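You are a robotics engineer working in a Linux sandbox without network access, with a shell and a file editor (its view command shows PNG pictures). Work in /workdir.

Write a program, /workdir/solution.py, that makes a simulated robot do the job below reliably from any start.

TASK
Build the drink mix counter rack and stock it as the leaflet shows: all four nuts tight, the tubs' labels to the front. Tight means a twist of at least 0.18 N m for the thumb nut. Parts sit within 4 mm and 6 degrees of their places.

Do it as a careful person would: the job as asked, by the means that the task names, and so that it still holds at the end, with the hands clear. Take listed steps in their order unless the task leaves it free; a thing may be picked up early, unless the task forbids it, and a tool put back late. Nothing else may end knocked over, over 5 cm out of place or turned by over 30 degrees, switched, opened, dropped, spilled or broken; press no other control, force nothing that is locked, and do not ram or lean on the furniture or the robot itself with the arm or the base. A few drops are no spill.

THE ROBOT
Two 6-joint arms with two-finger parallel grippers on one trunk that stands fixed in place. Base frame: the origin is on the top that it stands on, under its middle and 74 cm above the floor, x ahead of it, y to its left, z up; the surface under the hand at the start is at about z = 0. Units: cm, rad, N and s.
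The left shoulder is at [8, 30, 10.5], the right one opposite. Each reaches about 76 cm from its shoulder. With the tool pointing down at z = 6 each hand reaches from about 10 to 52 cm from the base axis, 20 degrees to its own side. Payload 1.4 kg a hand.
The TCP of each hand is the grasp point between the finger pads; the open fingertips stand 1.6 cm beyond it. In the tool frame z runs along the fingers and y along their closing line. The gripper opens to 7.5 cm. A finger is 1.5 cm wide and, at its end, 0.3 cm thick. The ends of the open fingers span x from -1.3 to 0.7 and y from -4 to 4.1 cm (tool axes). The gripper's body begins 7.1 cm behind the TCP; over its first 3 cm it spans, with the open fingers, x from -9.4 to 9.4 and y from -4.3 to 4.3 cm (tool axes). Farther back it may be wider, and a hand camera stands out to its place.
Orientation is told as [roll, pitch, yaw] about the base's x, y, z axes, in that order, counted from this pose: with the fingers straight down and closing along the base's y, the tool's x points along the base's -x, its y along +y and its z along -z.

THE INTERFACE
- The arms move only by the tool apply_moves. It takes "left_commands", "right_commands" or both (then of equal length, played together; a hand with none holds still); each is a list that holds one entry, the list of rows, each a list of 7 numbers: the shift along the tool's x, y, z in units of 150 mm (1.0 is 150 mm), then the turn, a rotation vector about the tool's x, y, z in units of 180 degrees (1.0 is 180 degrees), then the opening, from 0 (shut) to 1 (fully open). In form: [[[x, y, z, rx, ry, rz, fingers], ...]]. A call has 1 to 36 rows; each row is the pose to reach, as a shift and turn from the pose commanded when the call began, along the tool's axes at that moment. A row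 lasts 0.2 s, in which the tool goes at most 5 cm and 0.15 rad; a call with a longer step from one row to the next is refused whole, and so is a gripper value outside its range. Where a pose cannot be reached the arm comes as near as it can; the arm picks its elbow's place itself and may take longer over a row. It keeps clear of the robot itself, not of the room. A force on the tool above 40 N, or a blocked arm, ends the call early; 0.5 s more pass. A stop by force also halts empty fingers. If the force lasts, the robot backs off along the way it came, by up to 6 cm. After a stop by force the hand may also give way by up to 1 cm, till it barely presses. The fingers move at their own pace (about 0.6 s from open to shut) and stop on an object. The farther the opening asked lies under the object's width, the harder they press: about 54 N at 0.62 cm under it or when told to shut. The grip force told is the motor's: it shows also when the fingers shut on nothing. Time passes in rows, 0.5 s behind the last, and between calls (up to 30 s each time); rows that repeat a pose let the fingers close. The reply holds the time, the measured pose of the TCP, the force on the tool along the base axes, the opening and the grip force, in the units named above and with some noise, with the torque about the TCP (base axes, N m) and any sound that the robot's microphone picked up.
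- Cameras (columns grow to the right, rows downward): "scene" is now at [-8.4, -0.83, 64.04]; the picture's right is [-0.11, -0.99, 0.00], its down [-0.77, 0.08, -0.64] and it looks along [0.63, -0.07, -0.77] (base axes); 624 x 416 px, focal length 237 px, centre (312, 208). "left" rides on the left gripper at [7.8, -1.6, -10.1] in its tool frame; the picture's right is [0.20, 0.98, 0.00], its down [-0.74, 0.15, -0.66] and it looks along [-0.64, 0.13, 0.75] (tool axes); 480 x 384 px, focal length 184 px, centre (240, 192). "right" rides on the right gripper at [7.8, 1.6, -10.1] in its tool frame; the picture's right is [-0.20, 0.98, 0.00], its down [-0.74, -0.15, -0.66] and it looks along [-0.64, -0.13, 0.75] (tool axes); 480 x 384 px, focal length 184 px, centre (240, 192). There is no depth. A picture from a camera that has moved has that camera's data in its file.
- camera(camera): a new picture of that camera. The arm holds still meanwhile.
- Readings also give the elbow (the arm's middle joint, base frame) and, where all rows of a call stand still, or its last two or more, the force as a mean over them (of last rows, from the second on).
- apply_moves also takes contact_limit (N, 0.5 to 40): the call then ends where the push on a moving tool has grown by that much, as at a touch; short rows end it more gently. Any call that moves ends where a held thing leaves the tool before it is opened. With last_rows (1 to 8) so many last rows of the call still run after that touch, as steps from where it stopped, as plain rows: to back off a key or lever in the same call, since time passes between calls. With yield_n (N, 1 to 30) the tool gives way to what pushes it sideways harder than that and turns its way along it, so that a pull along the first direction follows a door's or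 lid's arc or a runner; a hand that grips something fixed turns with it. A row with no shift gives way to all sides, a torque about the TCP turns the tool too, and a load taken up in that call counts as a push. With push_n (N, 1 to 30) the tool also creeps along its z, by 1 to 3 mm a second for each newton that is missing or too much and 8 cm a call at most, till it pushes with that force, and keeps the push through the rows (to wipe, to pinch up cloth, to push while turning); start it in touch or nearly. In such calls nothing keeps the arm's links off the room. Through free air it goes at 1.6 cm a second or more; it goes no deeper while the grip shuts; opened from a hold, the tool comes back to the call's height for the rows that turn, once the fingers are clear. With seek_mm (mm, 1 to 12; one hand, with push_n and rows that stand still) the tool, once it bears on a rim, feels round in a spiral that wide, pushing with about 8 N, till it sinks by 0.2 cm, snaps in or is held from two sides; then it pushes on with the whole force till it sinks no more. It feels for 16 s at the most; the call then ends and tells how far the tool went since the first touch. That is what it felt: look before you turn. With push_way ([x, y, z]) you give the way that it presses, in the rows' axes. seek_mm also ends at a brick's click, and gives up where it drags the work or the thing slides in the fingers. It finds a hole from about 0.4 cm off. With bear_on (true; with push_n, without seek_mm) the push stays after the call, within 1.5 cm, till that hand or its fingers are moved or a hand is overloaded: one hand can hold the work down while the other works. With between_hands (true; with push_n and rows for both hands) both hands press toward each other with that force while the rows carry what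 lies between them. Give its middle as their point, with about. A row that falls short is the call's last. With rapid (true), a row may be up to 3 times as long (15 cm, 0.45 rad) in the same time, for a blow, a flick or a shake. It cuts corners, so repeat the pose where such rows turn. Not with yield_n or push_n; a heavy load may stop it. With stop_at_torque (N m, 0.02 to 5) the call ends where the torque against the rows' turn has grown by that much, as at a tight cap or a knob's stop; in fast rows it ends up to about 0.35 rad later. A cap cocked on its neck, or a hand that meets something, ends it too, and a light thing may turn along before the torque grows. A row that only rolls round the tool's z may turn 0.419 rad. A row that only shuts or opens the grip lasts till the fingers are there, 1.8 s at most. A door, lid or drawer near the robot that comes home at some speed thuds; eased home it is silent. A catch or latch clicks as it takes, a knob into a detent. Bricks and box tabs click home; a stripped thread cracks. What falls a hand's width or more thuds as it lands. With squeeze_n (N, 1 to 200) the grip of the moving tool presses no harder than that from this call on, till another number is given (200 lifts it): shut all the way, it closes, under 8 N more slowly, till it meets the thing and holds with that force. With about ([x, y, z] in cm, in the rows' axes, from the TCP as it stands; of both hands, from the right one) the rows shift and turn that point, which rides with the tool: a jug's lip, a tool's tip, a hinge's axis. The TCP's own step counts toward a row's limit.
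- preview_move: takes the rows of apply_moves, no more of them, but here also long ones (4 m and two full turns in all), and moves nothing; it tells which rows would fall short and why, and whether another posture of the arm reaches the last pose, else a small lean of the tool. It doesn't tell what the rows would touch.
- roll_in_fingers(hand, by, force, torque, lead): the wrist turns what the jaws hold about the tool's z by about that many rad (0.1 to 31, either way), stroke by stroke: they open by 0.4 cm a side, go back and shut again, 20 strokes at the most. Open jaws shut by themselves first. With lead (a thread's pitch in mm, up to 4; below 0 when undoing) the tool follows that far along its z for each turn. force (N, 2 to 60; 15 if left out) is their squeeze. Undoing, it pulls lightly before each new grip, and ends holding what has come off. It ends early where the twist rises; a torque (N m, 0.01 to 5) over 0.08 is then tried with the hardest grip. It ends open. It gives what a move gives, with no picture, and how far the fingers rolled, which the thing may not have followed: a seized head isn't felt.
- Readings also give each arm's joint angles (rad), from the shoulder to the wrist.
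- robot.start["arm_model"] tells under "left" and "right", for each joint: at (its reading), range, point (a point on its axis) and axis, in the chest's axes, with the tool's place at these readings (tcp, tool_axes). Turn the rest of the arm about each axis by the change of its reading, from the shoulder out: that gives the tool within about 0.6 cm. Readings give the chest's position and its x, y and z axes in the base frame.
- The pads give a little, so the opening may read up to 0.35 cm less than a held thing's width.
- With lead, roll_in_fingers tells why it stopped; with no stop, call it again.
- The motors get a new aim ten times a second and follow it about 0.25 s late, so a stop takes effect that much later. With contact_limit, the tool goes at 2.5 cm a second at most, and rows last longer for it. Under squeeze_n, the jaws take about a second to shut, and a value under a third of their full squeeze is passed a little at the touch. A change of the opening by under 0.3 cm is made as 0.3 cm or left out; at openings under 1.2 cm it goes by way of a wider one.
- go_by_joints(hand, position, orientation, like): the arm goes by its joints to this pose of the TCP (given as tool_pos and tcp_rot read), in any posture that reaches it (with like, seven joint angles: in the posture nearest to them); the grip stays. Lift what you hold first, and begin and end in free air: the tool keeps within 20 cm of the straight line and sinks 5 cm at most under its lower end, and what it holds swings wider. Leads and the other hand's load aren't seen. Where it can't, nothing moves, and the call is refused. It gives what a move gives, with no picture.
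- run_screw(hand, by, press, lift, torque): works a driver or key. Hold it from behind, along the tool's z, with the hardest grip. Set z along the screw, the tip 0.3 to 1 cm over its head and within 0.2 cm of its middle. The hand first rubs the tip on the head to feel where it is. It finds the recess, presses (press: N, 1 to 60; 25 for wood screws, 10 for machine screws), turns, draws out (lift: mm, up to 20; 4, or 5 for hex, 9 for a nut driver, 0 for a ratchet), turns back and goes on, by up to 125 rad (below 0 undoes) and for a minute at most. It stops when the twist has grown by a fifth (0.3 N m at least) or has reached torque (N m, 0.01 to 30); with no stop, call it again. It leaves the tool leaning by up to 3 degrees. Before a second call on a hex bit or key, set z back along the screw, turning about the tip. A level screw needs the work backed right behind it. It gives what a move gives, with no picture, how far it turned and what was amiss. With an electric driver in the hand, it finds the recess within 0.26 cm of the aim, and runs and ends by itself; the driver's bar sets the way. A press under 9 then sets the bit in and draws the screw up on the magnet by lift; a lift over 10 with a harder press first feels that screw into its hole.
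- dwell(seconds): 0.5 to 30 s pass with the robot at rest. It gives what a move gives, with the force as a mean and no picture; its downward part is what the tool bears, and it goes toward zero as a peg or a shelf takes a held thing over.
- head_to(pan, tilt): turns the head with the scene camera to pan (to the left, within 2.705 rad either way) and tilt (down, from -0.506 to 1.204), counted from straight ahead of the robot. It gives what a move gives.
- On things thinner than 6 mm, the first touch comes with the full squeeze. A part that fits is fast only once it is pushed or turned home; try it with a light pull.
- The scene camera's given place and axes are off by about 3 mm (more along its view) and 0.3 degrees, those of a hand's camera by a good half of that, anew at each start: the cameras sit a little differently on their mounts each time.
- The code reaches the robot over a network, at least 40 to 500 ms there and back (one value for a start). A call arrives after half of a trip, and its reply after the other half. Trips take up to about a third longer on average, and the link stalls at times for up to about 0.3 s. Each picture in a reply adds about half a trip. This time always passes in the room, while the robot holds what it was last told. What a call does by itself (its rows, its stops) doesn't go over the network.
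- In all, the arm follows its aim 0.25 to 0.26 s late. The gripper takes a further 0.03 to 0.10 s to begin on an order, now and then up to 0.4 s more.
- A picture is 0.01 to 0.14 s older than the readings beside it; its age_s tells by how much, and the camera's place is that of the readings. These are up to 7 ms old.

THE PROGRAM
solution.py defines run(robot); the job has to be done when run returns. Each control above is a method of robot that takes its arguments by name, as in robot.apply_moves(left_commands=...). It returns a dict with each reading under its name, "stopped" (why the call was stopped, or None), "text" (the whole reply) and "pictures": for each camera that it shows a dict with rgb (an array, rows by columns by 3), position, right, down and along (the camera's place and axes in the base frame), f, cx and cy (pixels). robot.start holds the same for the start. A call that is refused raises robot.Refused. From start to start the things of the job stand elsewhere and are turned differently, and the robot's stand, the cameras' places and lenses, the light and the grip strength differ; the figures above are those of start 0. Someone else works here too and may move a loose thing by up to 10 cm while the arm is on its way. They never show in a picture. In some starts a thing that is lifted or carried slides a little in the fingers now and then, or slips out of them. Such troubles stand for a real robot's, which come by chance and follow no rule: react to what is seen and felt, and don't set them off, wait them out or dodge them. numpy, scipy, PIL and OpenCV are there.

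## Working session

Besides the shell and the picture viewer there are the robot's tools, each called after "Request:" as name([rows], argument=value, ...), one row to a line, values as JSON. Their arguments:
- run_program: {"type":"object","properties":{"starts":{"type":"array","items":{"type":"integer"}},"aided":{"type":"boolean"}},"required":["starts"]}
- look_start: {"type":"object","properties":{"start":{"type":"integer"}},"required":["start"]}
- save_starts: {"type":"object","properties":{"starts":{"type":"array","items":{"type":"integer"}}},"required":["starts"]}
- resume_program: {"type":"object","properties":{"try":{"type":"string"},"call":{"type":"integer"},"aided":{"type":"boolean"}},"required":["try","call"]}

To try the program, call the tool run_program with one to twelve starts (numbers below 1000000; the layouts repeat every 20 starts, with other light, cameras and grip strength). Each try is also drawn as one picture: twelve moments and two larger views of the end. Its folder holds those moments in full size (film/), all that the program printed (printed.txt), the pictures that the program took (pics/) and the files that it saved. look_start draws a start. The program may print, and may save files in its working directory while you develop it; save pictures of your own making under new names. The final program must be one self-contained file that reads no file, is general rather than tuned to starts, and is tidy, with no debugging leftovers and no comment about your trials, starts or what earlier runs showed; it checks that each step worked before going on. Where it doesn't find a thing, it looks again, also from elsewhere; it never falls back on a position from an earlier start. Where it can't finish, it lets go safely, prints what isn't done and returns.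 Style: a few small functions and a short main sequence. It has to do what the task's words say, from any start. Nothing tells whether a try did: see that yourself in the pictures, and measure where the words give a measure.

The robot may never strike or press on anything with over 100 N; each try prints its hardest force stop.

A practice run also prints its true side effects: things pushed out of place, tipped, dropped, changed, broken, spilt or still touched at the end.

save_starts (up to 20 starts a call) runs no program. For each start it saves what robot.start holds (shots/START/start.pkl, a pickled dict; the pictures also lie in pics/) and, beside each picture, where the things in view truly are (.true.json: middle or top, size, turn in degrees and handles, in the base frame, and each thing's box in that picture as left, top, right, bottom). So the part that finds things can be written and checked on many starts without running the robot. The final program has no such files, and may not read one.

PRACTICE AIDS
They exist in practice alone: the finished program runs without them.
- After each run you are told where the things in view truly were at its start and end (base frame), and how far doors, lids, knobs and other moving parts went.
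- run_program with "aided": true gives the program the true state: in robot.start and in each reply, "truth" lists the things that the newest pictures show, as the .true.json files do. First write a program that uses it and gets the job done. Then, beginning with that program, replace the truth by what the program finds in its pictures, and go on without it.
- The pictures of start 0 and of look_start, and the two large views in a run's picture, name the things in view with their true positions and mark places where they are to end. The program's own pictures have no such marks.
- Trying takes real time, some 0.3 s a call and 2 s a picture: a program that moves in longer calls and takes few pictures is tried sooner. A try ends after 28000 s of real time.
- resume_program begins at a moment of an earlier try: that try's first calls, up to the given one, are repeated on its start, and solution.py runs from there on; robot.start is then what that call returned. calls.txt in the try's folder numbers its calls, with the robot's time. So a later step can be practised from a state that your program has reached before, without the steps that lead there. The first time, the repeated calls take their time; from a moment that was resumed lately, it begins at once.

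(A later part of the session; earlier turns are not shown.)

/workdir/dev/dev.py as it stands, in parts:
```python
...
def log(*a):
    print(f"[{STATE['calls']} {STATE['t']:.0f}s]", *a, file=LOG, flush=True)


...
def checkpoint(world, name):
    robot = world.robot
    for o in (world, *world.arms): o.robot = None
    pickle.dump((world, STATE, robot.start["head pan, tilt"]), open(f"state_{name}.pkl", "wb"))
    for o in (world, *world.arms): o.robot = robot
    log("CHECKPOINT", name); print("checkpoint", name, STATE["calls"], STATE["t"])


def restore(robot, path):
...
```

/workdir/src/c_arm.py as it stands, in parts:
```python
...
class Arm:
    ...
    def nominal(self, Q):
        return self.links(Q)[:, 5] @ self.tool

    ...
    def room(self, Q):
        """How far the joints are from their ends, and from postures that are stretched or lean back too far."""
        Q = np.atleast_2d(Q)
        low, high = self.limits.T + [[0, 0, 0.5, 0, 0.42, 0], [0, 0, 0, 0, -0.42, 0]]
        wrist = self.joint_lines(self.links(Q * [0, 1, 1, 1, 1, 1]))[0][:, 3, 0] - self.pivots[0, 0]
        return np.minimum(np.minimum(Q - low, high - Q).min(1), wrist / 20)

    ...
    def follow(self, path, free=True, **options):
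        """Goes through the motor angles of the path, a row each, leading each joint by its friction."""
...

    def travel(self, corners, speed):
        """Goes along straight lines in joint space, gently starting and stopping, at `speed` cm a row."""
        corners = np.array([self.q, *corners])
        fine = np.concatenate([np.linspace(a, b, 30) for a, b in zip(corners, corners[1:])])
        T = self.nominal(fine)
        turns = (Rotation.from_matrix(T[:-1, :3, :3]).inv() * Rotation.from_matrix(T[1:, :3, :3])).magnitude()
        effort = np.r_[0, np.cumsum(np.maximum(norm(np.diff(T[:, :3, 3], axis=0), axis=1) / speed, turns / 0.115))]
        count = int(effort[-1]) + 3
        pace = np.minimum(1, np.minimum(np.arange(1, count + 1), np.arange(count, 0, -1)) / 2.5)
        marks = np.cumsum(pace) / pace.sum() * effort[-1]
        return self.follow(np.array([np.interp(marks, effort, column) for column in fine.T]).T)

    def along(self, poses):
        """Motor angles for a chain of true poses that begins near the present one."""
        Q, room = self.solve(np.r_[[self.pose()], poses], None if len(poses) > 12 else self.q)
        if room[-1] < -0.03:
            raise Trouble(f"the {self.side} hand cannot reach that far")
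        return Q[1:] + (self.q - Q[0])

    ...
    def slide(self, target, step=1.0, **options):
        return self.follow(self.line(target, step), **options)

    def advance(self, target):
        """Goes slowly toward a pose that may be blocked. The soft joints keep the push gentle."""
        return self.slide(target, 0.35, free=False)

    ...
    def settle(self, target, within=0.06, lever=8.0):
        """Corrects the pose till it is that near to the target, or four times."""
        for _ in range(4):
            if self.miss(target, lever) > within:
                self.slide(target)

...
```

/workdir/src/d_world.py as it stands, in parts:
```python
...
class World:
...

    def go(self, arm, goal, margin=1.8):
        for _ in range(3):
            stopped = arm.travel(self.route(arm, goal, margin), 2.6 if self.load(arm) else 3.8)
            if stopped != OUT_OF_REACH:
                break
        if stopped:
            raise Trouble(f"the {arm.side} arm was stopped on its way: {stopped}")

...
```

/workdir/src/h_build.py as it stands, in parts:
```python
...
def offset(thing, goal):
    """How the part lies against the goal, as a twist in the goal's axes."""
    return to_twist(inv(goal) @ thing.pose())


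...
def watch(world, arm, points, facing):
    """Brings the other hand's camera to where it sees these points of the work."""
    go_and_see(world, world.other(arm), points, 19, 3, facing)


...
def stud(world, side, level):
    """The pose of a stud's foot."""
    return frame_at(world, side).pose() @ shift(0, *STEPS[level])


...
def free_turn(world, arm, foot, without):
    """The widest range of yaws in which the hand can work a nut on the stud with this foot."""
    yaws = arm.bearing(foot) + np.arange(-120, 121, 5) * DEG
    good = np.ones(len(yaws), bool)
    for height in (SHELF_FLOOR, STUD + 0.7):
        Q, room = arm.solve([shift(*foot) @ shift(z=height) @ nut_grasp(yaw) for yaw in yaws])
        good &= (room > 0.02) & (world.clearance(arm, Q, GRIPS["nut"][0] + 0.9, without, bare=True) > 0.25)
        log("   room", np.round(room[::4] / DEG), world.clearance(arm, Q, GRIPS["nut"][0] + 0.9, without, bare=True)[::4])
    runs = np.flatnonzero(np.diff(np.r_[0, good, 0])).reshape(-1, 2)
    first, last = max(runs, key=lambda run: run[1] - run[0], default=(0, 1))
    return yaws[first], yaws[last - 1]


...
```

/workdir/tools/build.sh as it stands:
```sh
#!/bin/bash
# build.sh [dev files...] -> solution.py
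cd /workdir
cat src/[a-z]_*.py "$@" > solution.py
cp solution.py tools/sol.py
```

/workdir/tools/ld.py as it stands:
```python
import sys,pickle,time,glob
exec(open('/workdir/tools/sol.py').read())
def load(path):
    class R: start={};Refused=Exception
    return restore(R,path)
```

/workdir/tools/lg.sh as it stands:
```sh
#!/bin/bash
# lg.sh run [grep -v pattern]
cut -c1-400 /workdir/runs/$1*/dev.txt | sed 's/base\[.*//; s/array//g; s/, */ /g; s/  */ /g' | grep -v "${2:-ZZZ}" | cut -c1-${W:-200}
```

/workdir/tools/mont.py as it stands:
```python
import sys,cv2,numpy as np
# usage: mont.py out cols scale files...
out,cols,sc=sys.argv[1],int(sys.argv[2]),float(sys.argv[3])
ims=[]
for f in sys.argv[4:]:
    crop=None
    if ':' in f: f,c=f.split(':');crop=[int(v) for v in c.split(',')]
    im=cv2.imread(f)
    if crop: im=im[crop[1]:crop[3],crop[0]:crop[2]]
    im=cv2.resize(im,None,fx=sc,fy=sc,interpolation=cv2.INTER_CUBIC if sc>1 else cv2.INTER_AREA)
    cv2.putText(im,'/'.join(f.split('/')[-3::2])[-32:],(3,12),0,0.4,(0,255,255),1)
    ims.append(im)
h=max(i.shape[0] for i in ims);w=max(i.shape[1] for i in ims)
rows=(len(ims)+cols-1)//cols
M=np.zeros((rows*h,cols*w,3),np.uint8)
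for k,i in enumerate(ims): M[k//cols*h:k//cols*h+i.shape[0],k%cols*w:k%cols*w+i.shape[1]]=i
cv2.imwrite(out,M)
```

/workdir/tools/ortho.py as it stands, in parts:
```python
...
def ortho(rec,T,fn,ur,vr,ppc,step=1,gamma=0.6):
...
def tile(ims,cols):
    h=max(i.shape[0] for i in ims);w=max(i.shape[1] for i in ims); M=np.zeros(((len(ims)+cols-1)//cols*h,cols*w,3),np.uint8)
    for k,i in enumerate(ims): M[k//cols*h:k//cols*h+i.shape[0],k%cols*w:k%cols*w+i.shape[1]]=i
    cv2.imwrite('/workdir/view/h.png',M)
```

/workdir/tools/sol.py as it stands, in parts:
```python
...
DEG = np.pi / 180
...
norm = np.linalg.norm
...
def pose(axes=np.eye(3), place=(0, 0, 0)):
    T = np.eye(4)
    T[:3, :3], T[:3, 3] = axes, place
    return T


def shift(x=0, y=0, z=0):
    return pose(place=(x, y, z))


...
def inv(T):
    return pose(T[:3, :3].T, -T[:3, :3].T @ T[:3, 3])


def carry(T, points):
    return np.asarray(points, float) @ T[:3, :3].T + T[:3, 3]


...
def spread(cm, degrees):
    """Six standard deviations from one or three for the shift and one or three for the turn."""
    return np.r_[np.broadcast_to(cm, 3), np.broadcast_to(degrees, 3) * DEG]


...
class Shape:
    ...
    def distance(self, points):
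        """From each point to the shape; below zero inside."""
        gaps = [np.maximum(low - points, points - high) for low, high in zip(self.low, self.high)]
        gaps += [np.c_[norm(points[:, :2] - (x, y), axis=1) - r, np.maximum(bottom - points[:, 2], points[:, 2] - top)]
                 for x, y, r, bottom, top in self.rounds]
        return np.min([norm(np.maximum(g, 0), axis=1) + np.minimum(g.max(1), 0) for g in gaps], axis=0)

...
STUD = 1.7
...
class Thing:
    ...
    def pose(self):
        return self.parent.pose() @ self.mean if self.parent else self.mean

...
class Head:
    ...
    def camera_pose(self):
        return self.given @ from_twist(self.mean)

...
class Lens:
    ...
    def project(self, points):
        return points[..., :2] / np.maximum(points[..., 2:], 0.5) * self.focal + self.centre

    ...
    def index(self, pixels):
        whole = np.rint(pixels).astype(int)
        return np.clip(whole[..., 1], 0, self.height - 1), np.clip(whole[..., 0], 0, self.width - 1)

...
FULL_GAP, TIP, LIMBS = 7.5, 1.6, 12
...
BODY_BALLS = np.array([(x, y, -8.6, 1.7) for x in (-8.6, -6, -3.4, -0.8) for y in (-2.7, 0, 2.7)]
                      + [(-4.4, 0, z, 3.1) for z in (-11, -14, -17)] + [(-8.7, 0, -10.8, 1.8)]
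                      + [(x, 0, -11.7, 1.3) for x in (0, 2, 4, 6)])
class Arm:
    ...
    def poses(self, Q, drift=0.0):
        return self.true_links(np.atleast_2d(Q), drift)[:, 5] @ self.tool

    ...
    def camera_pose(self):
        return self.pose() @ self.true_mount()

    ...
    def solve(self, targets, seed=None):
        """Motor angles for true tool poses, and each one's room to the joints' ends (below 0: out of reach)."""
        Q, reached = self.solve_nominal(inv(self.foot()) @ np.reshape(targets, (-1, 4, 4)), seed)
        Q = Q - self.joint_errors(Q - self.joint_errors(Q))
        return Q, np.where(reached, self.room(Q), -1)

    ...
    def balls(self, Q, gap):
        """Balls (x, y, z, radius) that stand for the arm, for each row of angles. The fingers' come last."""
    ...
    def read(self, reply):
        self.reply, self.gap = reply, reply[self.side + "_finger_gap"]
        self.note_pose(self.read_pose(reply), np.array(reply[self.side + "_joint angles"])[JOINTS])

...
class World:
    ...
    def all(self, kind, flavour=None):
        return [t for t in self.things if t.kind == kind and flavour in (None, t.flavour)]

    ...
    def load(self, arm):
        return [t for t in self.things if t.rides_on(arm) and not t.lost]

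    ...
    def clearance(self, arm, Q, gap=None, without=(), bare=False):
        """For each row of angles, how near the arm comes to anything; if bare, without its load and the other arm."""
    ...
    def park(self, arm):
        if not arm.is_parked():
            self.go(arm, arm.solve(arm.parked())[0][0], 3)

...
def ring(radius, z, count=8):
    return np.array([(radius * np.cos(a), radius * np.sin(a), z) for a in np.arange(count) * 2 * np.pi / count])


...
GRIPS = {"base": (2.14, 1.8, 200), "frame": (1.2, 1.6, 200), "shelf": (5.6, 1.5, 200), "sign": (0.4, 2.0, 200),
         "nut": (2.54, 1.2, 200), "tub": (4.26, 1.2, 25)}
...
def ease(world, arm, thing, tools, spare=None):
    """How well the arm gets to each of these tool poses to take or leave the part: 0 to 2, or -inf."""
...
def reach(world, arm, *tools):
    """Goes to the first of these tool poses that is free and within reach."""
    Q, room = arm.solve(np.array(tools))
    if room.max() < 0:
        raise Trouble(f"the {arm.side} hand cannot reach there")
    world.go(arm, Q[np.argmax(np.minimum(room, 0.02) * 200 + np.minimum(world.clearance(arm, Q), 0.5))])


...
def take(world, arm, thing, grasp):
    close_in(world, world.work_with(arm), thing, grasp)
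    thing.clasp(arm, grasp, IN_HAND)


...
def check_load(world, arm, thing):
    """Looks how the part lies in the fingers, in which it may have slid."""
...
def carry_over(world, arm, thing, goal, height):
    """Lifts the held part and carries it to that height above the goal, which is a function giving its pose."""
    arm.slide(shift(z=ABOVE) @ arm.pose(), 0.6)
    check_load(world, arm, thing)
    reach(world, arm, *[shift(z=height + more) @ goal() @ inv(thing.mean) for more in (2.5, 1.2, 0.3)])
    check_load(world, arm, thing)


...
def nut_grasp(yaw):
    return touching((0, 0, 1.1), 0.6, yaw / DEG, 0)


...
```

```bash
cd /workdir && tools/lg.sh 029 | head -70
```

```text
[301 578s] room [ 8. 27. 27. 27. 27. 27. 27. 27. 27. 27. 27. 27. 9.] [ 0.31 0.31 0.48 0.48 0.47 0.12 -1.32 -1.19 -1.1 -1.06 -0.61 -1.14 -0.51]
[301 578s] room [ 8. 22. 22. 22. 22. 22. 22. 22. 22. 22. 22. 22. 9.] [ 1.09 1.58 1.62 1.62 1.33 0.81 -0.07 -0.12 -0.15 -0.04 -0.12 -0.15 0.02]
[301 578s] -1 lower [-185.67 -90.67]
[301 578s] room [ 6. 12. 12. 12. 12. 11. 11. 11. 12. 12. 12. 12. 8.] [ 0.35 0.48 0.49 0.49 0.26 0.07 -0.91 -1.45 -0.24 -0.16 -1.45 -0.91 0.02]
[301 578s] room [6. 8. 8. 7. 7. 7. 7. 7. 7. 7. 8. 8. 7.] [ 1.81 1.77 1.75 0.94 0.48 0.14 -0.42 -1.09 -0.12 -0.06 -1.09 -0.42 0.09]
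[301 578s] -1 upper [-171.31 -91.31]
[301 578s] room [ 3. 24. 25. 26. 26. 26. 26. 26. 26. 26. 25. 24. 18.] [-0.49 -1.11 -0.63 -1.15 -1.11 -1.1 -1.31 0.11 0.46 0.46 0.46 0.39 0.38]
[301 578s] room [ 3. 19. 20. 21. 21. 22. 22. 22. 21. 21. 21. 20. 18.] [ 0. -0.17 -0.15 -0.05 -0.17 -0.15 -0.08 0.79 1.31 1.7 1.7 1.8 1. ]
[301 578s] 1 lower [ 87.94 182.94]
[301 578s] room [ 2. 11. 12. 12. 12. 12. 12. 12. 12. 12. 12. 11. 11.] [ 0.14 -0.91 -1.42 -0.37 -0.03 -1.4 -0.94 -0.08 0.22 0.48 0.48 0.48 0.4 ]
[301 578s] room [2. 7. 7. 7. 7. 7. 7. 7. 7. 7. 7. 7. 6.] [ 0.2 -0.43 -1.08 -0.2 0.05 -1.08 -0.44 0.01 0.44 0.84 1.63 1.77 1.82]
[301 578s] 1 upper [ 91.7 166.7]
[301 578s] room [ 2. 11. 12. 12. 12. 12. 12. 12. 12. 12. 12. 11. 11.] [ 0.14 -0.91 -1.42 -0.37 -0.03 -1.4 -0.94 -0.08 0.22 0.48 0.48 0.48 0.4 ]
[301 578s] room [2. 7. 7. 7. 7. 7. 7. 7. 7. 7. 7. 7. 6.] [ 0.2 -0.43 -1.08 -0.2 0.05 -1.08 -0.44 0.01 0.44 0.84 1.63 1.77 1.82]
[302 587s] close_in right nut@[17.34 16.04 0.04]
[305 594s] o100 right d0.05 0.08 fit 229/296 nut:53:0.94 nut[-0.16 0.04 -0.01] y64 t0.0/0 
[307 597s] o101 right d0.04 0.07 fit 166/242 nut:52:0.87 nut[-0.16 0.04 -0.01] y64 t0.0/0 
[316 608s] carry_over right nut@[17.34 16.08 0.04] 0
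[318 609s] o102 right d0.06 0.13 fit 193/241 nut:29:0.93 nut[-0.24 0.08 -0.01] y65 t0.5/1 
[320 615s] o103 right d0.05 0.15 fit 929/929 nut:29:0.86 nut[-0.01 0.06 0.04] y67 t0.7/1 
[321 624s] CHECKPOINT held
[321 624s] enter right nut@[ 22.39 -12.55 14.99]
[323 625s] o104 left d0.03 0.07 fit 479/638 shelf:159:0.26 nut:34:0.68 nut[0.03 0.06 0.09] y67 t0.5/1 
[324 625s] o105 right d0.03 0.09 fit 722/845 shelf:123:0.54 nut:29:0.97 nut[0.05 0.07 0.06] y67 t0.6/1 
[326 628s] hover [ 0.02 -0.04 0.37] [ 0.05 -0.01 0.37 0.09 -0.08 0.35]
[328 630s] o106 left d0.00 0.02 fit 412/641 shelf:158:0.25 nut:36:0.08 nut[-0.02 0.03 -0.02] y67 t1.7/2 
[329 630s] o107 right d0.03 0.16 fit 651/855 shelf:63:0.54 frame:141:0.45 nut:29:0.97 nut[ 0.02 0.08 -0.04] y66 t1.8/2 
[329 630s] down [ 0.04 -0.03 0.27] [ 0.05 0.01 0.27 1.83 0.13 -0.76]
[332 633s] o108 left d0.01 0.02 fit 472/669 shelf:157:0.29 nut:50:0.80 nut[0.05 0.05 1.03] y67 t1.2/2 
[333 633s] o109 right d0.02 0.10 fit 812/812 nut:28:0.71 nut[ 0.27 -0.31 0.65] y67 t4.6/2 
[337 639s] hover [0.12 0.08 0.78] [0.01 0.15 0.78 0.78 0. 0.01]
[339 641s] o110 left d0.01 0.02 fit 471/668 shelf:158:0.27 nut:39:0.74 nut[ 0.3 -0.84 1.06] y67 t2.8/4 
[340 641s] o111 right d0.00 0.00 fit 0/799 base:100:0.40 holder:182:0.27 shelf:63:0.30 shelf:117:0.65 frame:148:0.29 frame:57:0.63 sign:79:0.05 nut:29:0.14 nut[ 0.32 -0.82 1.04] y67 t2.9/4 
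[340 641s] down [ 0.34 -0.3 1.35] [ 0.45 0.07 1.35 2.1 -1.99 -0.33]
[343 645s] o112 left d0.01 0.01 fit 477/669 shelf:156:0.28 nut:41:0.78 nut[ 0.36 -0.72 1.14] y67 t2.0/3 
[344 645s] o113 right d0.02 0.08 fit 182/764 base:107:0.33 shelf:63:0.48 shelf:119:0.58 frame:124:0.52 sign:77:0.19 nut:29:0.28 nut[ 0.39 -0.73 1.14] y67 t2.0/3 
[348 651s] hover [0.08 0.14 0.82] [-0.06 0.15 0.82 1.25 0.52 0. ]
[349 652s] CALL apply_moves {} stopped in row 2 (right hand): the force on the tool passed its limit at 41 N (the readings are from after the stop); the commanded pose is now the measured one [-0.9 -0
[349 652s] TEXT right joints allow a turn about the tool's z of: [3.491 -0.698] | stops so far: 1 the hardest at 41 N | stopped in row 2 (right hand): the force on the tool passed its limit at 41 N (t
[350 652s] o114 left d0.01 0.02 fit 475/661 shelf:157:0.25 nut:36:0.83 nut[ 0.37 -0.86 1.42] y68 t2.5/6 
[351 652s] o115 right d0.05 0.20 fit 514/781 base:100:0.54 shelf:120:0.38 nut:25:0.24 nut[ 0.36 -0.71 1.41] y68 t2.5/6 
[351 652s] down [0.27 0.08 1.61] [ 0.11 0.26 1.61 2.5 -0.18 -0.4 ]
[354 656s] o116 left d0.01 0.01 fit 500/658 shelf:158:0.25 nut:38:0.82 nut[ 0.35 -0.76 1.39] y68 t2.3/6 
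[355 656s] o117 right d0.00 0.01 fit 188/757 base:101:0.38 shelf:64:0.64 shelf:120:0.42 frame:124:0.79 sign:77:0.77 nut:28:0.14 nut[ 0.41 -0.79 1.4 ] y68 t2.3/6 
[359 662s] hover [0.1 0.18 0.98] [-0.08 0.19 0.98 1.46 0.28 0.22]
[360 663s] CALL apply_moves {} stopped in row 3 (right hand): the force on the tool passed its limit at 41 N (the readings are from after the stop); the commanded pose is now the measured one [-0.5 -0
[360 663s] TEXT right joints allow a turn about the tool's z of: [3.491 -0.698] | stops so far: 2 the hardest at 41 N | stopped in row 3 (right hand): the force on the tool passed its limit at 41 N (t
[361 663s] o118 left d0.00 0.02 fit 479/670 shelf:160:0.23 nut:37:0.86 nut[ 0.33 -0.86 1.45] y67 t2.5/6 
[362 663s] o119 right d0.01 0.01 fit 590/755 shelf:118:0.38 nut:28:0.18 nut[ 0.34 -0.77 1.46] y67 t2.6/6 
[362 663s] down [0.24 0.23 1.65] [-0.02 0.34 1.65 2.63 -0.02 -0.08]
[365 667s] o120 left d0.00 0.01 fit 464/654 shelf:158:0.24 nut:37:0.89 nut[ 0.32 -0.75 1.41] y67 t2.2/6 
[366 667s] o121 right d0.02 0.08 fit 487/756 base:109:0.47 shelf:119:0.34 nut:28:0.18 nut[ 0.38 -0.78 1.4 ] y67 t2.2/6 
[370 673s] hover [0.11 0.27 0.96] [-0.14 0.25 0.96 1.67 0.57 0.17]
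[371 674s] CALL apply_moves {} stopped in row 3 (right hand): the force on the tool passed its limit at 41 N (the readings are from after the stop); the commanded pose is now the measured one [-1.1 0.
[371 674s] TEXT right joints allow a turn about the tool's z of: [3.491 -0.698] | stops so far: 3 the hardest at 41 N | stopped in row 3 (right hand): the force on the tool passed its limit at 41 N (t
[372 674s] o122 left d0.00 0.01 fit 463/648 shelf:160:0.24 nut:36:0.83 nut[ 0.4 -0.77 1.44] y67 t2.7/6 
[373 674s] o123 right d0.02 0.06 fit 446/750 base:104:0.41 shelf:123:0.40 nut:27:0.11 nut[ 0.4 -0.79 1.44] y67 t2.7/6 
[373 674s] down [0.19 0.31 1.64] [-0.12 0.35 1.64 2.67 0.28 -0.11]
[376 678s] o124 left d0.00 0.01 fit 466/652 shelf:160:0.23 nut:37:0.81 nut[ 0.36 -0.72 1.4 ] y67 t2.2/6 
[377 678s] o125 right d0.02 0.08 fit 485/754 base:106:0.38 shelf:122:0.36 nut:28:0.00 nut[ 0.42 -0.74 1.41] y67 t2.2/6 
[381 684s] hover [0.04 0.28 0.95] [-0.19 0.2 0.95 1.62 0.81 0.26]
[382 685s] CALL apply_moves {} stopped in row 3 (right hand): the force on the tool passed its limit at 41 N (the readings are from after the stop); the commanded pose is now the measured one [-0.9 0.
[382 685s] TEXT right joints allow a turn about the tool's z of: [3.665 -0.698] | stops so far: 4 the hardest at 41 N | stopped in row 3 (right hand): the force on the tool passed its limit at 41 N (t
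[383 685s] o126 left d0.00 0.01 fit 465/652 shelf:160:0.22 nut:36:0.83 nut[ 0.4 -0.78 1.43] y67 t2.7/6 
[384 685s] o127 right d0.02 0.06 fit 436/739 base:102:0.40 shelf:125:0.44 nut:28:0.14 nut[ 0.42 -0.8 1.45] y67 t2.7/6 
[384 685s] down [0.11 0.3 1.65] [-0.16 0.28 1.65 2.64 0.38 -0.14]
[387 689s] o128 left d0.00 0.01 fit 469/656 shelf:160:0.24 nut:37:0.84 nut[ 0.4 -0.78 1.4 ] y67 t2.0/5 
[388 689s] o129 right d0.02 0.06 fit 381/756 base:102:0.39 shelf:62:0.47 shelf:125:0.42 frame:48:0.46 nut:27:0.15 nut[ 0.47 -0.78 1.43] y67 t2.1/5 
[392 694s] hover [0.04 0.23 0.97] [-0.15 0.18 0.97 1.25 0.64 0.07]
[393 696s] CALL apply_moves {} stopped in row 3 (right hand): the force on the tool passed its limit at 42 N (the readings are from after the stop); the commanded pose is now the measured one [-0.7 -1
```

```bash
cd /workdir && head -24 runs/029_start100/moves.txt | cut -c1-200; cd runs/029_start100; python ../../tools/mont.py ../../view/h.png 2 0.7 o100.jpg o103.jpg o104.jpg o106.jpg
```

```text
[302 587s] l n27 at[ 1.42 71.52 29.06] tilt54.7 cmd-meas[-0.68  0.3  -0.56] dq[-1.   0.7  0.4 -0.7 -0.9 -0.7] F[1.6, -2.3, -0.7] T[-0.01, -0.04, 0.05] gap1.87 
[303 588s] r n1 at[22.39 -5.57 17.81] tilt11.7 cmd-meas[ 0.09 -0.05  0.28] dq[-0.2 -0.3 -0.2  0.  -0.3 -0.2] F[0.0, 0.9, -1.4] T[0.0, -0.01, 0.0] gap3.74 200 
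[304 594s] r n20 at[17.58 16.05  8.67] tilt0.6 cmd-meas[-0.31  0.01 -0.7 ] dq[ 0.3  0.8  0.2 -0.2  0.1  0.3] F[0.3, -1.2, 0.5] T[-0.01, 0.03, -0.02] gap3.74 
[306 597s] r n5 at[17.18 16.06  3.99] tilt0.5 cmd-meas[-0.24 -0.08  0.09] dq[ 0.  -0.2  0.1  0.3 -0.3 -0.2] F[0.7, 2.2, 1.2] T[-0.03, -0.03, 0.04] gap3.74 
[308 598s] r n1 at[17.23 15.96  3.86] tilt0.7 cmd-meas[0.22 0.07 0.68] dq[-0.  -0.9  0.1 -0.2  0.3  0.1] F[-0.3, 2.9, -1.3] T[0.05, -0.01, 0.01] gap3.74 
[309 599s] r n1 at[17.24 16.05  4.58] tilt0.4 cmd-meas[0.3  0.02 0.26] dq[-0.2 -0.2 -0.2 -0.   0.1  0.3] F[0.7, -1.1, -0.4] T[-0.03, -0.02, -0.05] gap3.74 
[310 600s] r n1 at[17.48 15.96  4.43] tilt0.4 cmd-meas[ 0.24 -0.12 -0.55] dq[-0.2  0.7  0.  -0.1 -0.1  0.2] F[-1.1, -1.2, 0.5] T[0.01, 0.04, 0.04] gap3.74 
[311 601s] r n1 at[17.38 16.06  4.5 ] tilt0.3 cmd-meas[-0.16 -0.02 -0.37] dq[-0.1  0.7 -0.4  0.3 -0.4  0.1] F[-0.6, -5.2, -0.5] T[0.04, -0.05, 0.03] gap3.74 
[312 604s] r n7 at[17.26 16.2   2.5 ] tilt0.5 cmd-meas[-0.28 -0.19 -0.87] dq[ 0.3  0.7  0.8 -0.5  0.  -0.1] F[-0.9, -0.7, 0.1] T[-0.01, -0.01, 0.0] gap3.74 
[313 604s] r n1 at[17.32 16.05  2.3 ] tilt0.3 cmd-meas[-0.17 -0.09 -0.66] dq[ 0.3  0.8  0.1 -0.1  0.3  0.3] F[0.5, 4.1, 1.4] T[-0.04, 0.03, -0.02] gap3.74 
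[314 606s] r n1 at[17.36 16.04  2.28] tilt0.2 cmd-meas[-0.17  0.03 -0.32] dq[ 0.2  0.7 -0.5  0.3  0.3  0.3] F[-0.2, -1.8, 0.4] T[0.01, 0.02, 0.01] gap3.74 
[315 606s] r n1 at[17.32 16.04  2.21] tilt0.2 cmd-meas[-0.2   0.02 -0.25] dq[ 0.4  0.2  0.2 -0.3  0.3 -0. ] F[-2.0, -6.7, -1.1] T[0.02, -0.03, 0.05] gap3.74 
[316 608s] r n1 at[17.36 16.11  2.24] tilt0.1 cmd-meas[-0.13 -0.08 -0.23] dq[ 0.2  0.4 -0.2  0.2  0.3  0.3] F[-0.2, -3.4, -0.6] T[0.02, -0.02, 0.02] gap2.34 200 
[317 609s] r n5 at[17.37 16.26  4.91] tilt0.2 cmd-meas[ 0.17 -0.1   0.35] dq[-0.  -0.7  0.5 -0.1  0.2 -0.2] F[-0.4, -2.6, -1.7] T[0.0, 0.0, 0.01] gap2.34 
[319 615s] r n18 at[ 22.4  -12.55  17.33] tilt1.0 cmd-meas[-0.02 -0.42  0.44] dq[-0.1 -1.  -0.1  0.5  0.4  0.7] F[0.7, 3.0, 1.3] T[-0.02, 0.03, 0.02] gap2.32 
[321 624s] l n29 at[13.28  5.24 19.56] tilt76.4 cmd-meas[ 0.18 -0.24  0.21] dq[-1.   0.2  0.1 -1.3 -0.7 -0.4] F[1.3, -0.4, 2.1] T[0.05, 0.0, -0.08] gap1.87 
[322 625s] r n2 at[ 22.44 -12.52  15.93] tilt0.5 cmd-meas[ 0.05 -0.28  0.  ] dq[-0.1 -0.9  0.8 -0.4  0.3 -0. ] F[1.3, 1.7, 1.1] T[-0.01, -0.01, 0.03] gap2.32 
[325 627s] r n1 at[ 22.26 -12.41  15.62] tilt1.3 cmd-meas[ 0.1  -0.18 -0.03] dq[-0.3 -0.1  0.2  0.   0.  -0.2] F[0.3, 1.9, 0.8] T[-0.01, -0.01, -0.01] gap2.32 
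[326 628s] r n1 at[ 22.43 -12.61  15.61] tilt0.8 cmd-meas[ 0.22 -0.03 -0.  ] dq[-0.2  0.6 -0.5  0.2  0.2  0.1] F[-2.2, -1.9, -1.2] T[0.0, 0.01, -0.05] gap2.32 
[327 630s] r n4 at[ 22.36 -12.68  15.53] tilt1.8 cmd-meas[-0.09  0.1  -1.1 ] dq[-0.2  1.   1.6 -1.2 -0.6 -0.6] F[-0.1, 0.5, 9.9] T[-0.08, 0.01, 0.03] gap2.32 
[330 632s] r n2 at[ 22.33 -12.71  15.68] tilt1.2 cmd-meas[0.02 0.22 0.3 ] dq[-0.2  0.2 -1.   0.5 -0.7 -0.3] F[0.6, -0.4, -2.1] T[0.02, -0.04, 0.01] gap2.32 
[331 633s] r n1 at[ 22.29 -12.57  15.76] tilt0.8 cmd-meas[0.17 0.05 0.08] dq[-0.4  0.6 -0.8  0.5 -0.4 -0.5] F[-2.5, -3.4, -2.7] T[0.07, -0.01, 0.03] gap2.32 
[334 636s] r n1 at[ 22.33 -12.33  15.61] tilt5.4 cmd-meas[-0.15 -0.11 -0.58] dq[-0.   0.1  1.2 -0.5 -0.5 -0.2] F[-0.3, 3.1, 4.7] T[-0.05, 0.01, -0.03] gap2.32 
[335 637s] r n1 at[ 22.33 -12.32  15.53] tilt5.1 cmd-meas[-0.22  0.04 -0.81] dq[-0.1  0.9  1.  -0.4 -0.7 -0.1] F[-0.3, 0.0, 8.0] T[-0.07, 0.05, 0.0] gap2.32 
```

View /workdir/view/h.png

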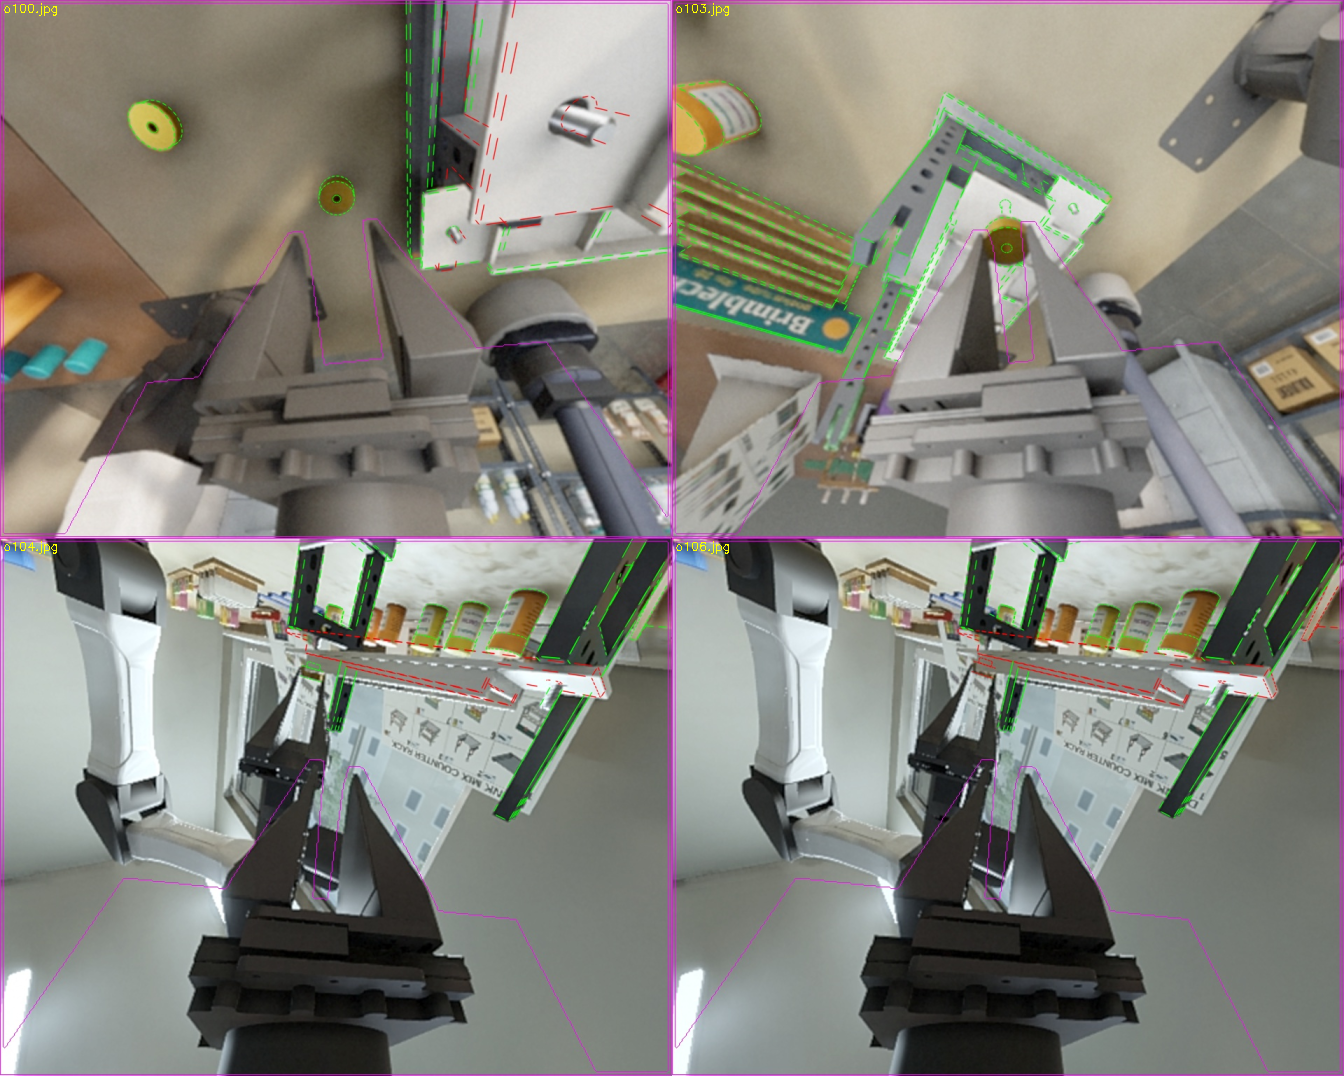

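```bash
cd /workdir && cat > tools/t16.py <<'EOF'
exec(open('/workdir/tools/ortho.py').read())
ims=[]
for st,pic,eye,oth in (('028_start100/state_upper','028_start100/o099','left','right'),('028_start100/state_lower','028_start100/o080','left','right'),('021_start100/state_frame-1','021_start100/o065','right','left'),('021_start100/state_frame1','021_start100/o050','left','right')):
    w=load(f'/workdir/runs/{st}.pkl'); e,o=getattr(w,eye),getattr(w,oth)
    im=cv2.imread(f'/workdir/runs/{pic}.jpg'); im=np.uint8(255*(im/255.)**0.7)
    B=o.balls(o.q,o.gap)[0]; P=carry(inv(e.camera_pose()),B[:,:3]); px=e.lens.project(P)*2
    for p,x,b in list(zip(P,px,B))[LIMBS-1:LIMBS+len(BODY_BALLS)+1]:
        if p[2]>b[3]: cv2.circle(im,np.int32(x),int(2*e.lens.focal*b[3]/p[2]),(0,255,255),1)
    ims.append(cv2.resize(im,None,fx=0.7,fy=0.7,interpolation=cv2.INTER_AREA))
tile(ims,2)
w=load('/workdir/runs/029_start100/state_held.pkl'); a=w.right
print(a.mount)
EOF
python tools/t16.py
```

```text
[[ -0.2   -0.74  -0.64   7.8 ]
 [  0.98  -0.15  -0.13   1.62]
 [  0.    -0.66   0.75 -10.15]
 [  0.     0.     0.     1.  ]]
```

View /workdir/view/h.png

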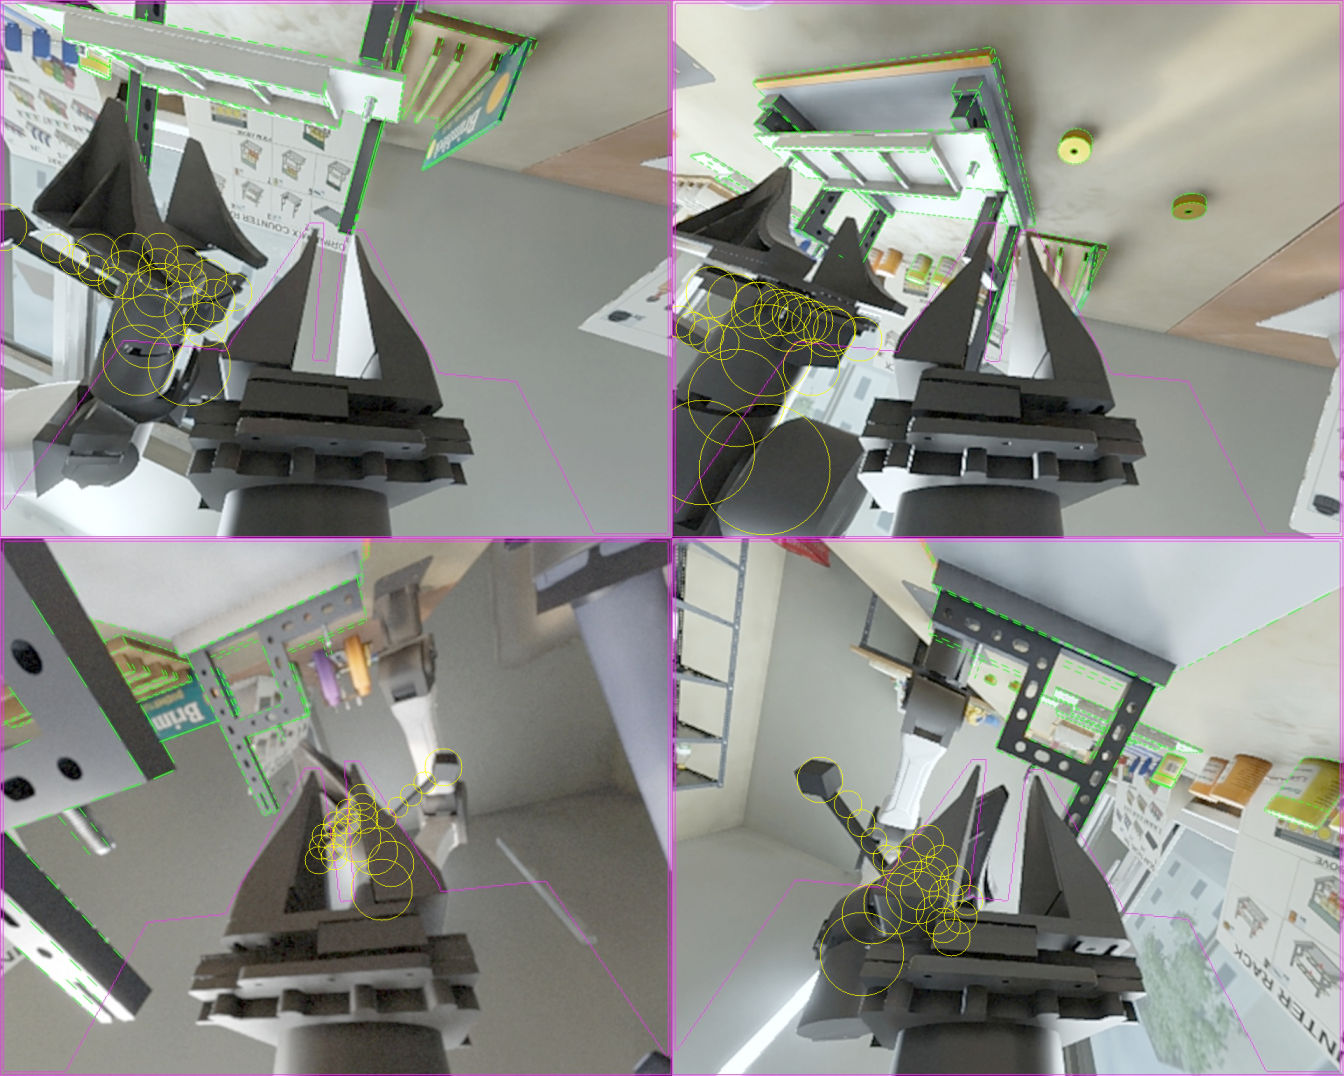

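```bash
cd /workdir && cat > tools/t17.py <<'EOF'
exec(open('/workdir/tools/ld.py').read())
w=load('/workdir/runs/028_start100/state_upper.pkl'); a=w.right
def nearest(a,q,gap,without=()):
    B=a.balls(q,gap)[0]; out=[]
    for t in w.things:
        if t in without: continue
        d=t.shape.distance(carry(inv(t.pose()),B[:,:3]))-B[:,3]; out.append((round(d.min(),2),t.kind,int(d.argmin())))
    return sorted(out)[:3]
arm=a; options = [(nut_grasp(a * DEG), 0) for a in range(0, 360, 15)]
nut = max(w.all("nut"), key=lambda t: ease(w, arm, t, t.pose() @ np.array([o[0] for o in options])).max())
grasp = max(options, key=lambda o: ease(w, arm, nut, nut.pose() @ o[0])[0])[0]
for b in (6,2.5,0):
    q=arm.solve(nut.pose()@grasp@shift(z=-b))[0]; print(b,q/DEG,nearest(arm,q,3.74,[nut]))
def tr(arm):
    def travel(c,s):
        c=np.array([arm.q,*c]); print(arm.side,arm.poses(c)[:,:3,3])
        Q=np.concatenate([np.linspace(x,y,30) for x,y in zip(c,c[1:])]); cl=w.clearance(arm,Q); print(np.round(cl[::3],1)); arm.q=c[-1]
    arm.travel=travel
tr(w.left); tr(w.right); w.park(w.left); arm.gap=3.74; reach(w,arm,nut.pose()@grasp@shift(z=-6))
print(LIMBS,len(BODY_BALLS))
EOF
python tools/t17.py; cd runs/029_start100; python ../../tools/mont.py ../../view/h.png 2 0.7 o101.jpg o102.jpg
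```

```text
6 [[ 82.52  45.58  48.79  81.83  89.45 -92.55]] [(np.float64(3.11), 'frame', 32), (np.float64(3.26), 'shelf', 46), (np.float64(3.34), 'shelf', 33)]
2.5 [[ 82.6   44.73  58.26  73.21  89.45 -92.47]] [(np.float64(2.47), 'shelf', 38), (np.float64(3.06), 'shelf', 55), (np.float64(3.12), 'frame', 32)]
0 [[ 82.65  45.1   63.29  67.81  89.45 -92.42]] [(np.float64(1.77), 'shelf', 44), (np.float64(2.09), 'shelf', 32), (np.float64(2.78), 'base', 35)]
left [[17.88 10.03 21.03]
 [25.48 44.27 43.54]
 [ 0.86 71.69 29.  ]]
[3.4 4.9 5.1 7.6 8.  8.  8.  8.  8.  8.  8.  8.  8.  8.  8.  8.  8.  8.  8.  8. ]
right [[22.48 -5.58 17.7 ]
 [18.32 14.62 19.68]
 [17.34 16.04  8.14]]
[3.  3.3 3.7 4.  4.2 3.1 3.  4.2 4.2 3.1 2.5 2.5 2.4 2.2 2.  1.9 1.8 1.8 1.8 1.7]
12 20
```

View /workdir/view/h.png

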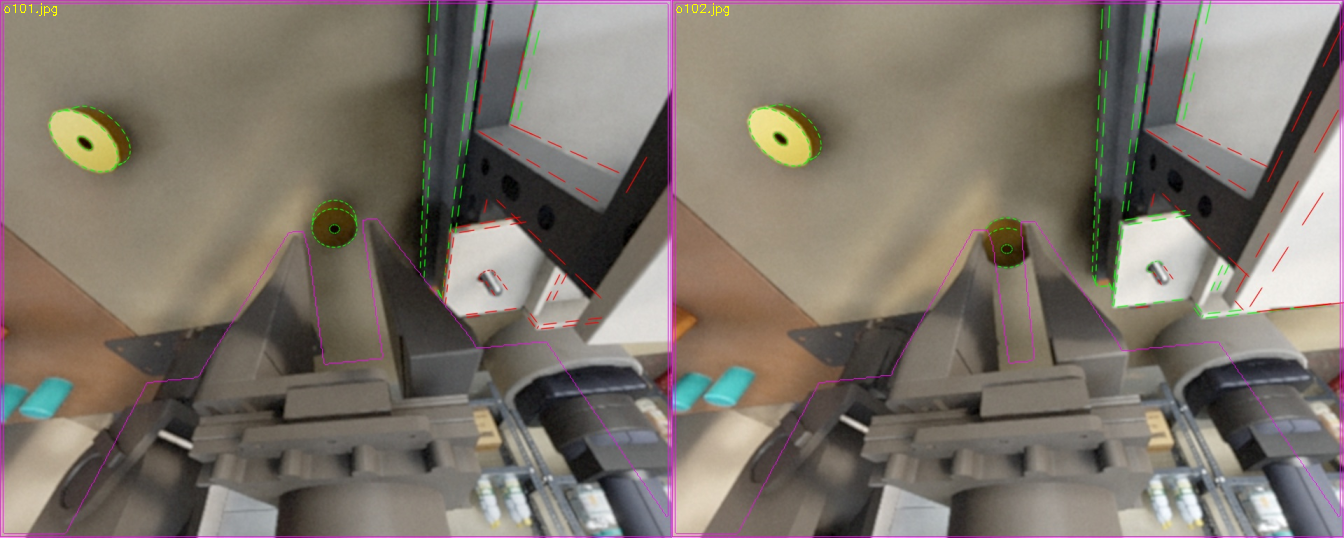

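```bash
cd /workdir && python - <<'EOF'
p='src/c_arm.py'; s=open(p).read()
a=s.index("    def travel("); b=s.index("    def along(")
s=s[:a]+'''    def travel(self, corners, speed):
        """Goes along straight lines in joint space at `speed` cm a row, gently stopping at each corner."""
        path = []
        for start, end in zip([self.q, *corners], corners):
            T = self.nominal(np.linspace(start, end, 30))
            turns = (Rotation.from_matrix(T[:-1, :3, :3]).inv() * Rotation.from_matrix(T[1:, :3, :3])).magnitude()
            effort = np.r_[0, np.cumsum(np.maximum(norm(np.diff(T[:, :3, 3], axis=0), axis=1) / speed, turns / 0.115))]
            count = int(effort[-1]) + 3
            pace = np.minimum(1, np.minimum(np.arange(1, count + 1), np.arange(count, 0, -1)) / 2.5)
            parts = np.interp(np.cumsum(pace) / pace.sum() * effort[-1], effort, np.linspace(0, 1, 30))
            path += [*(start + np.outer(parts, end - start)), end]
        return self.follow(path)

'''+s[b:]
open(p,'w').write(s)
p='src/d_world.py'; s=open(p).read()
s=s.replace("def go(self, arm, goal, margin=1.8):","def go(self, arm, goal, margin=2.8):").replace("2.6 if self.load(arm) else 3.8)","2.4 if self.load(arm) else 3.2)")
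open(p,'w').write(s)
p='src/h_build.py'; s=open(p).read()
s=s.replace('''        log("   room", np.round(room[::4] / DEG), world.clearance(arm, Q, GRIPS["nut"][0] + 0.9, without, bare=True)[::4])\n''','')
open(p,'w').write(s)
EOF
cat > dev/x5.py <<'EOF'
def run(robot):
    w = restore(robot, '/workdir/runs/028_start100/state_upper.pkl')
    try:
        side, level, arm = 1, "upper", w.right
        low, high = free_turn(w, arm, stud(w, side, level)[:3, 3], [])
        options = [(nut_grasp(a * DEG), 0) for a in range(0, 360, 15)]
        nut = max(w.all("nut"), key=lambda t: ease(w, arm, t, t.pose() @ np.array([o[0] for o in options])).max())
        grasp = max(options, key=lambda o: ease(w, arm, nut, nut.pose() @ o[0])[0])[0]
        take(w, arm, nut, grasp)
        yaw = (low + high) / 2
        def way(h): return shift(*stud(w, side, level)[:3, 3]) @ shift(z=STUD + h) @ nut_grasp(yaw) @ inv(grasp)
        carry_over(w, arm, nut, lambda: way(0), 0)
        watch(w, arm, carry(way(0), ring(1.4, 0)), np.array([-0.5, 0.5, 0]))
        arm.slide(way(0.6) @ inv(nut.mean)); check_load(w, arm, nut)
        arm.settle(way(0.35) @ inv(nut.mean), 0.1); log("hover", offset(nut, way(0)) / spread(1, 1))
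        checkpoint(w, "held")
        arm.advance(way(-0.8) @ inv(nut.mean)); check_load(w, arm, nut); log("down", offset(nut, way(0)) / spread(1, 1))
        checkpoint(w, "down")
    except Exception:
        traceback.print_exc(file=sys.stdout, limit=-3); checkpoint(w, 'fail')
EOF
tools/build.sh dev/dev.py dev/x5.py
```

```text
(no output)
```

Request:
resume_program(try="028_start100", call=301, aided=true)

```text
start 100: the program ran to its end; ended at 644 s after 31 calls; force stops 0; side effects: cr nut00 is still touched; picture: runs/030_start100/film.png
truly, at the start (base frame, cm): counter rack base middle [30.5, -19.2, 1.3], turned -87.0 degrees; side frame middle [42.7, 11.4, 10.7], turned -98.0 degrees; side frame middle [42.0, 6.2, 10.7], turned -98.0 degrees; header sign middle [43.4, 16.5, 4.6], turned -8.0 degrees; small shelf middle [33.6, -38.0, 0.9], turned 0.0 degrees; orange drink mix tub middle [45.5, -4.6, 3.1], turned -54.0 degrees; orange drink mix tub middle [49.0, -29.0, 3.1], turned -50.0 degrees; orange drink mix tub middle [50.5, -36.5, 3.1], turned -105.0 degrees; small shelf middle [31.1, -46.7, 0.9], turned 4.0 degrees; lemon drink mix tub middle [48.9, -13.2, 3.1], turned -133.0 degrees; lemon drink mix tub middle [49.7, -20.4, 3.1], turned -77.0 degrees; lemon drink mix tub middle [49.5, -49.1, 3.1], turned 76.0 degrees; thumb nut middle [17.5, 16.0, 0.8], turned -64.0 degrees; thumb nut middle [26.5, 8.9, 0.8], turned -77.0 degrees; thumb nut middle [18.0, 2.3, 0.8], turned -60.0 degrees; thumb nut middle [28.7, -2.2, 0.8], turned -77.0 degrees
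truly, at the end (base frame, cm): counter rack base middle [19.8, -1.9, 1.3], turned -92.0 degrees; side frame middle [20.4, 8.8, 10.7], turned -92.0 degrees; side frame middle [19.8, -12.7, 10.7], turned -92.0 degrees; header sign middle [43.4, 16.5, 4.6], turned -8.0 degrees; small shelf middle [15.3, -1.7, 5.5], turned 89.0 degrees; orange drink mix tub middle [45.5, -4.6, 3.1], turned -54.0 degrees; orange drink mix tub middle [49.0, -29.0, 3.1], turned -50.0 degrees; orange drink mix tub middle [50.5, -36.5, 3.1], turned -105.0 degrees; small shelf middle [22.8, -1.8, 12.9], turned 88.0 degrees; lemon drink mix tub middle [48.9, -13.2, 3.1], turned -133.0 degrees; lemon drink mix tub middle [49.7, -20.4, 3.1], turned -77.0 degrees; lemon drink mix tub middle [49.5, -49.1, 3.1], turned 76.0 degrees; thumb nut middle [22.5, -12.8, 14.0], turned -118.0 degrees; thumb nut middle [24.3, 25.8, 0.8], turned -78.0 degrees; thumb nut middle [7.8, -47.9, 0.8], turned -78.0 degrees; frame holder middle [42.7, 11.4, 1.3], turned -98.0 degrees
checkpoint held 329 641.7
checkpoint down 332 643.3
```

```bash
cd /workdir && tools/lg.sh 030 | head -40; tail -3 runs/030*/moves.txt
```

```text
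[303 590s] close_in right nut@[17.34 16.04 0.04]
[306 598s] o100 right d0.06 0.11 fit 228/294 nut:53:0.94 nut[-0.16 0.04 -0.01] y64 t0.0/0 
[308 601s] o101 right d0.04 0.06 fit 146/239 base:58:0.41 nut:53:0.91 nut[-0.16 0.04 -0.01] y64 t0.0/0 
[316 611s] carry_over right nut@[17.34 16.01 0.04] 0
[318 612s] o102 right d0.04 0.07 fit 125/228 base:68:0.25 nut:28:0.89 nut[-0.24 0.04 -0.03] y65 t0.8/1 
[321 623s] o103 right d0.04 0.16 fit 936/936 nut:28:0.71 nut[ 0.01 0.12 -0.03] y67 t1.1/2 
[325 638s] o104 left d0.04 0.09 fit 421/546 shelf:85:0.20 nut:31:0.65 nut[-0. 0.03 0.07] y67 t0.5/1 
[326 638s] o105 right d0.01 0.10 fit 684/803 shelf:119:0.55 nut:28:1.00 nut[0.01 0.06 0.01] y67 t0.5/1 
[329 642s] hover [-0.07 -0. 0.31 -0.25 0.18 -0.2 ]
[329 642s] CHECKPOINT held
[331 643s] o106 left d0.02 0.02 fit 420/545 shelf:85:0.15 nut:28:0.68 nut[-0.05 0.03 -0.06] y67 t1.7/2 
[332 643s] o107 right d0.02 0.10 fit 827/827 nut:28:1.00 nut[-0.02 0.1 -0.04] y67 t1.8/2 
[332 643s] down [-0.01 0.14 0.27 1.75 -0.09 0.18]
[332 643s] CHECKPOINT down
[328 641s] r n1 at[ 22.36 -12.69  15.44] tilt0.6 cmd-meas[0.18 0.14 0.01] dq[ 0.1  0.5 -0.4 -0.1  0.2 -0.1] F[-1.6, -1.7, -2.9] T[0.03, -0.02, -0.04] gap2.32 
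[329 642s] r n1 at[ 22.36 -12.51  15.39] tilt0.2 cmd-meas[0.18 0.11 0.01] dq[-0.3  0.2 -0.2 -0.3 -0.1  0. ] F[0.6, -0.1, -1.1] T[0.0, 0.02, 0.03] gap2.32 
[330 643s] r n4 at[ 22.43 -12.79  15.31] tilt2.1 cmd-meas[-0.03  0.19 -1.  ] dq[ 0.1  1.3  1.2 -1.1 -0.2 -0.1] F[-0.2, 0.0, 6.5] T[-0.06, 0.1, -0.02] gap2.32 
```

```bash
cd /workdir && cat > solution.py <<'EOF'
def run(robot):
    robot.dwell(seconds=0.5)
EOF
```

```text
(no output)
```

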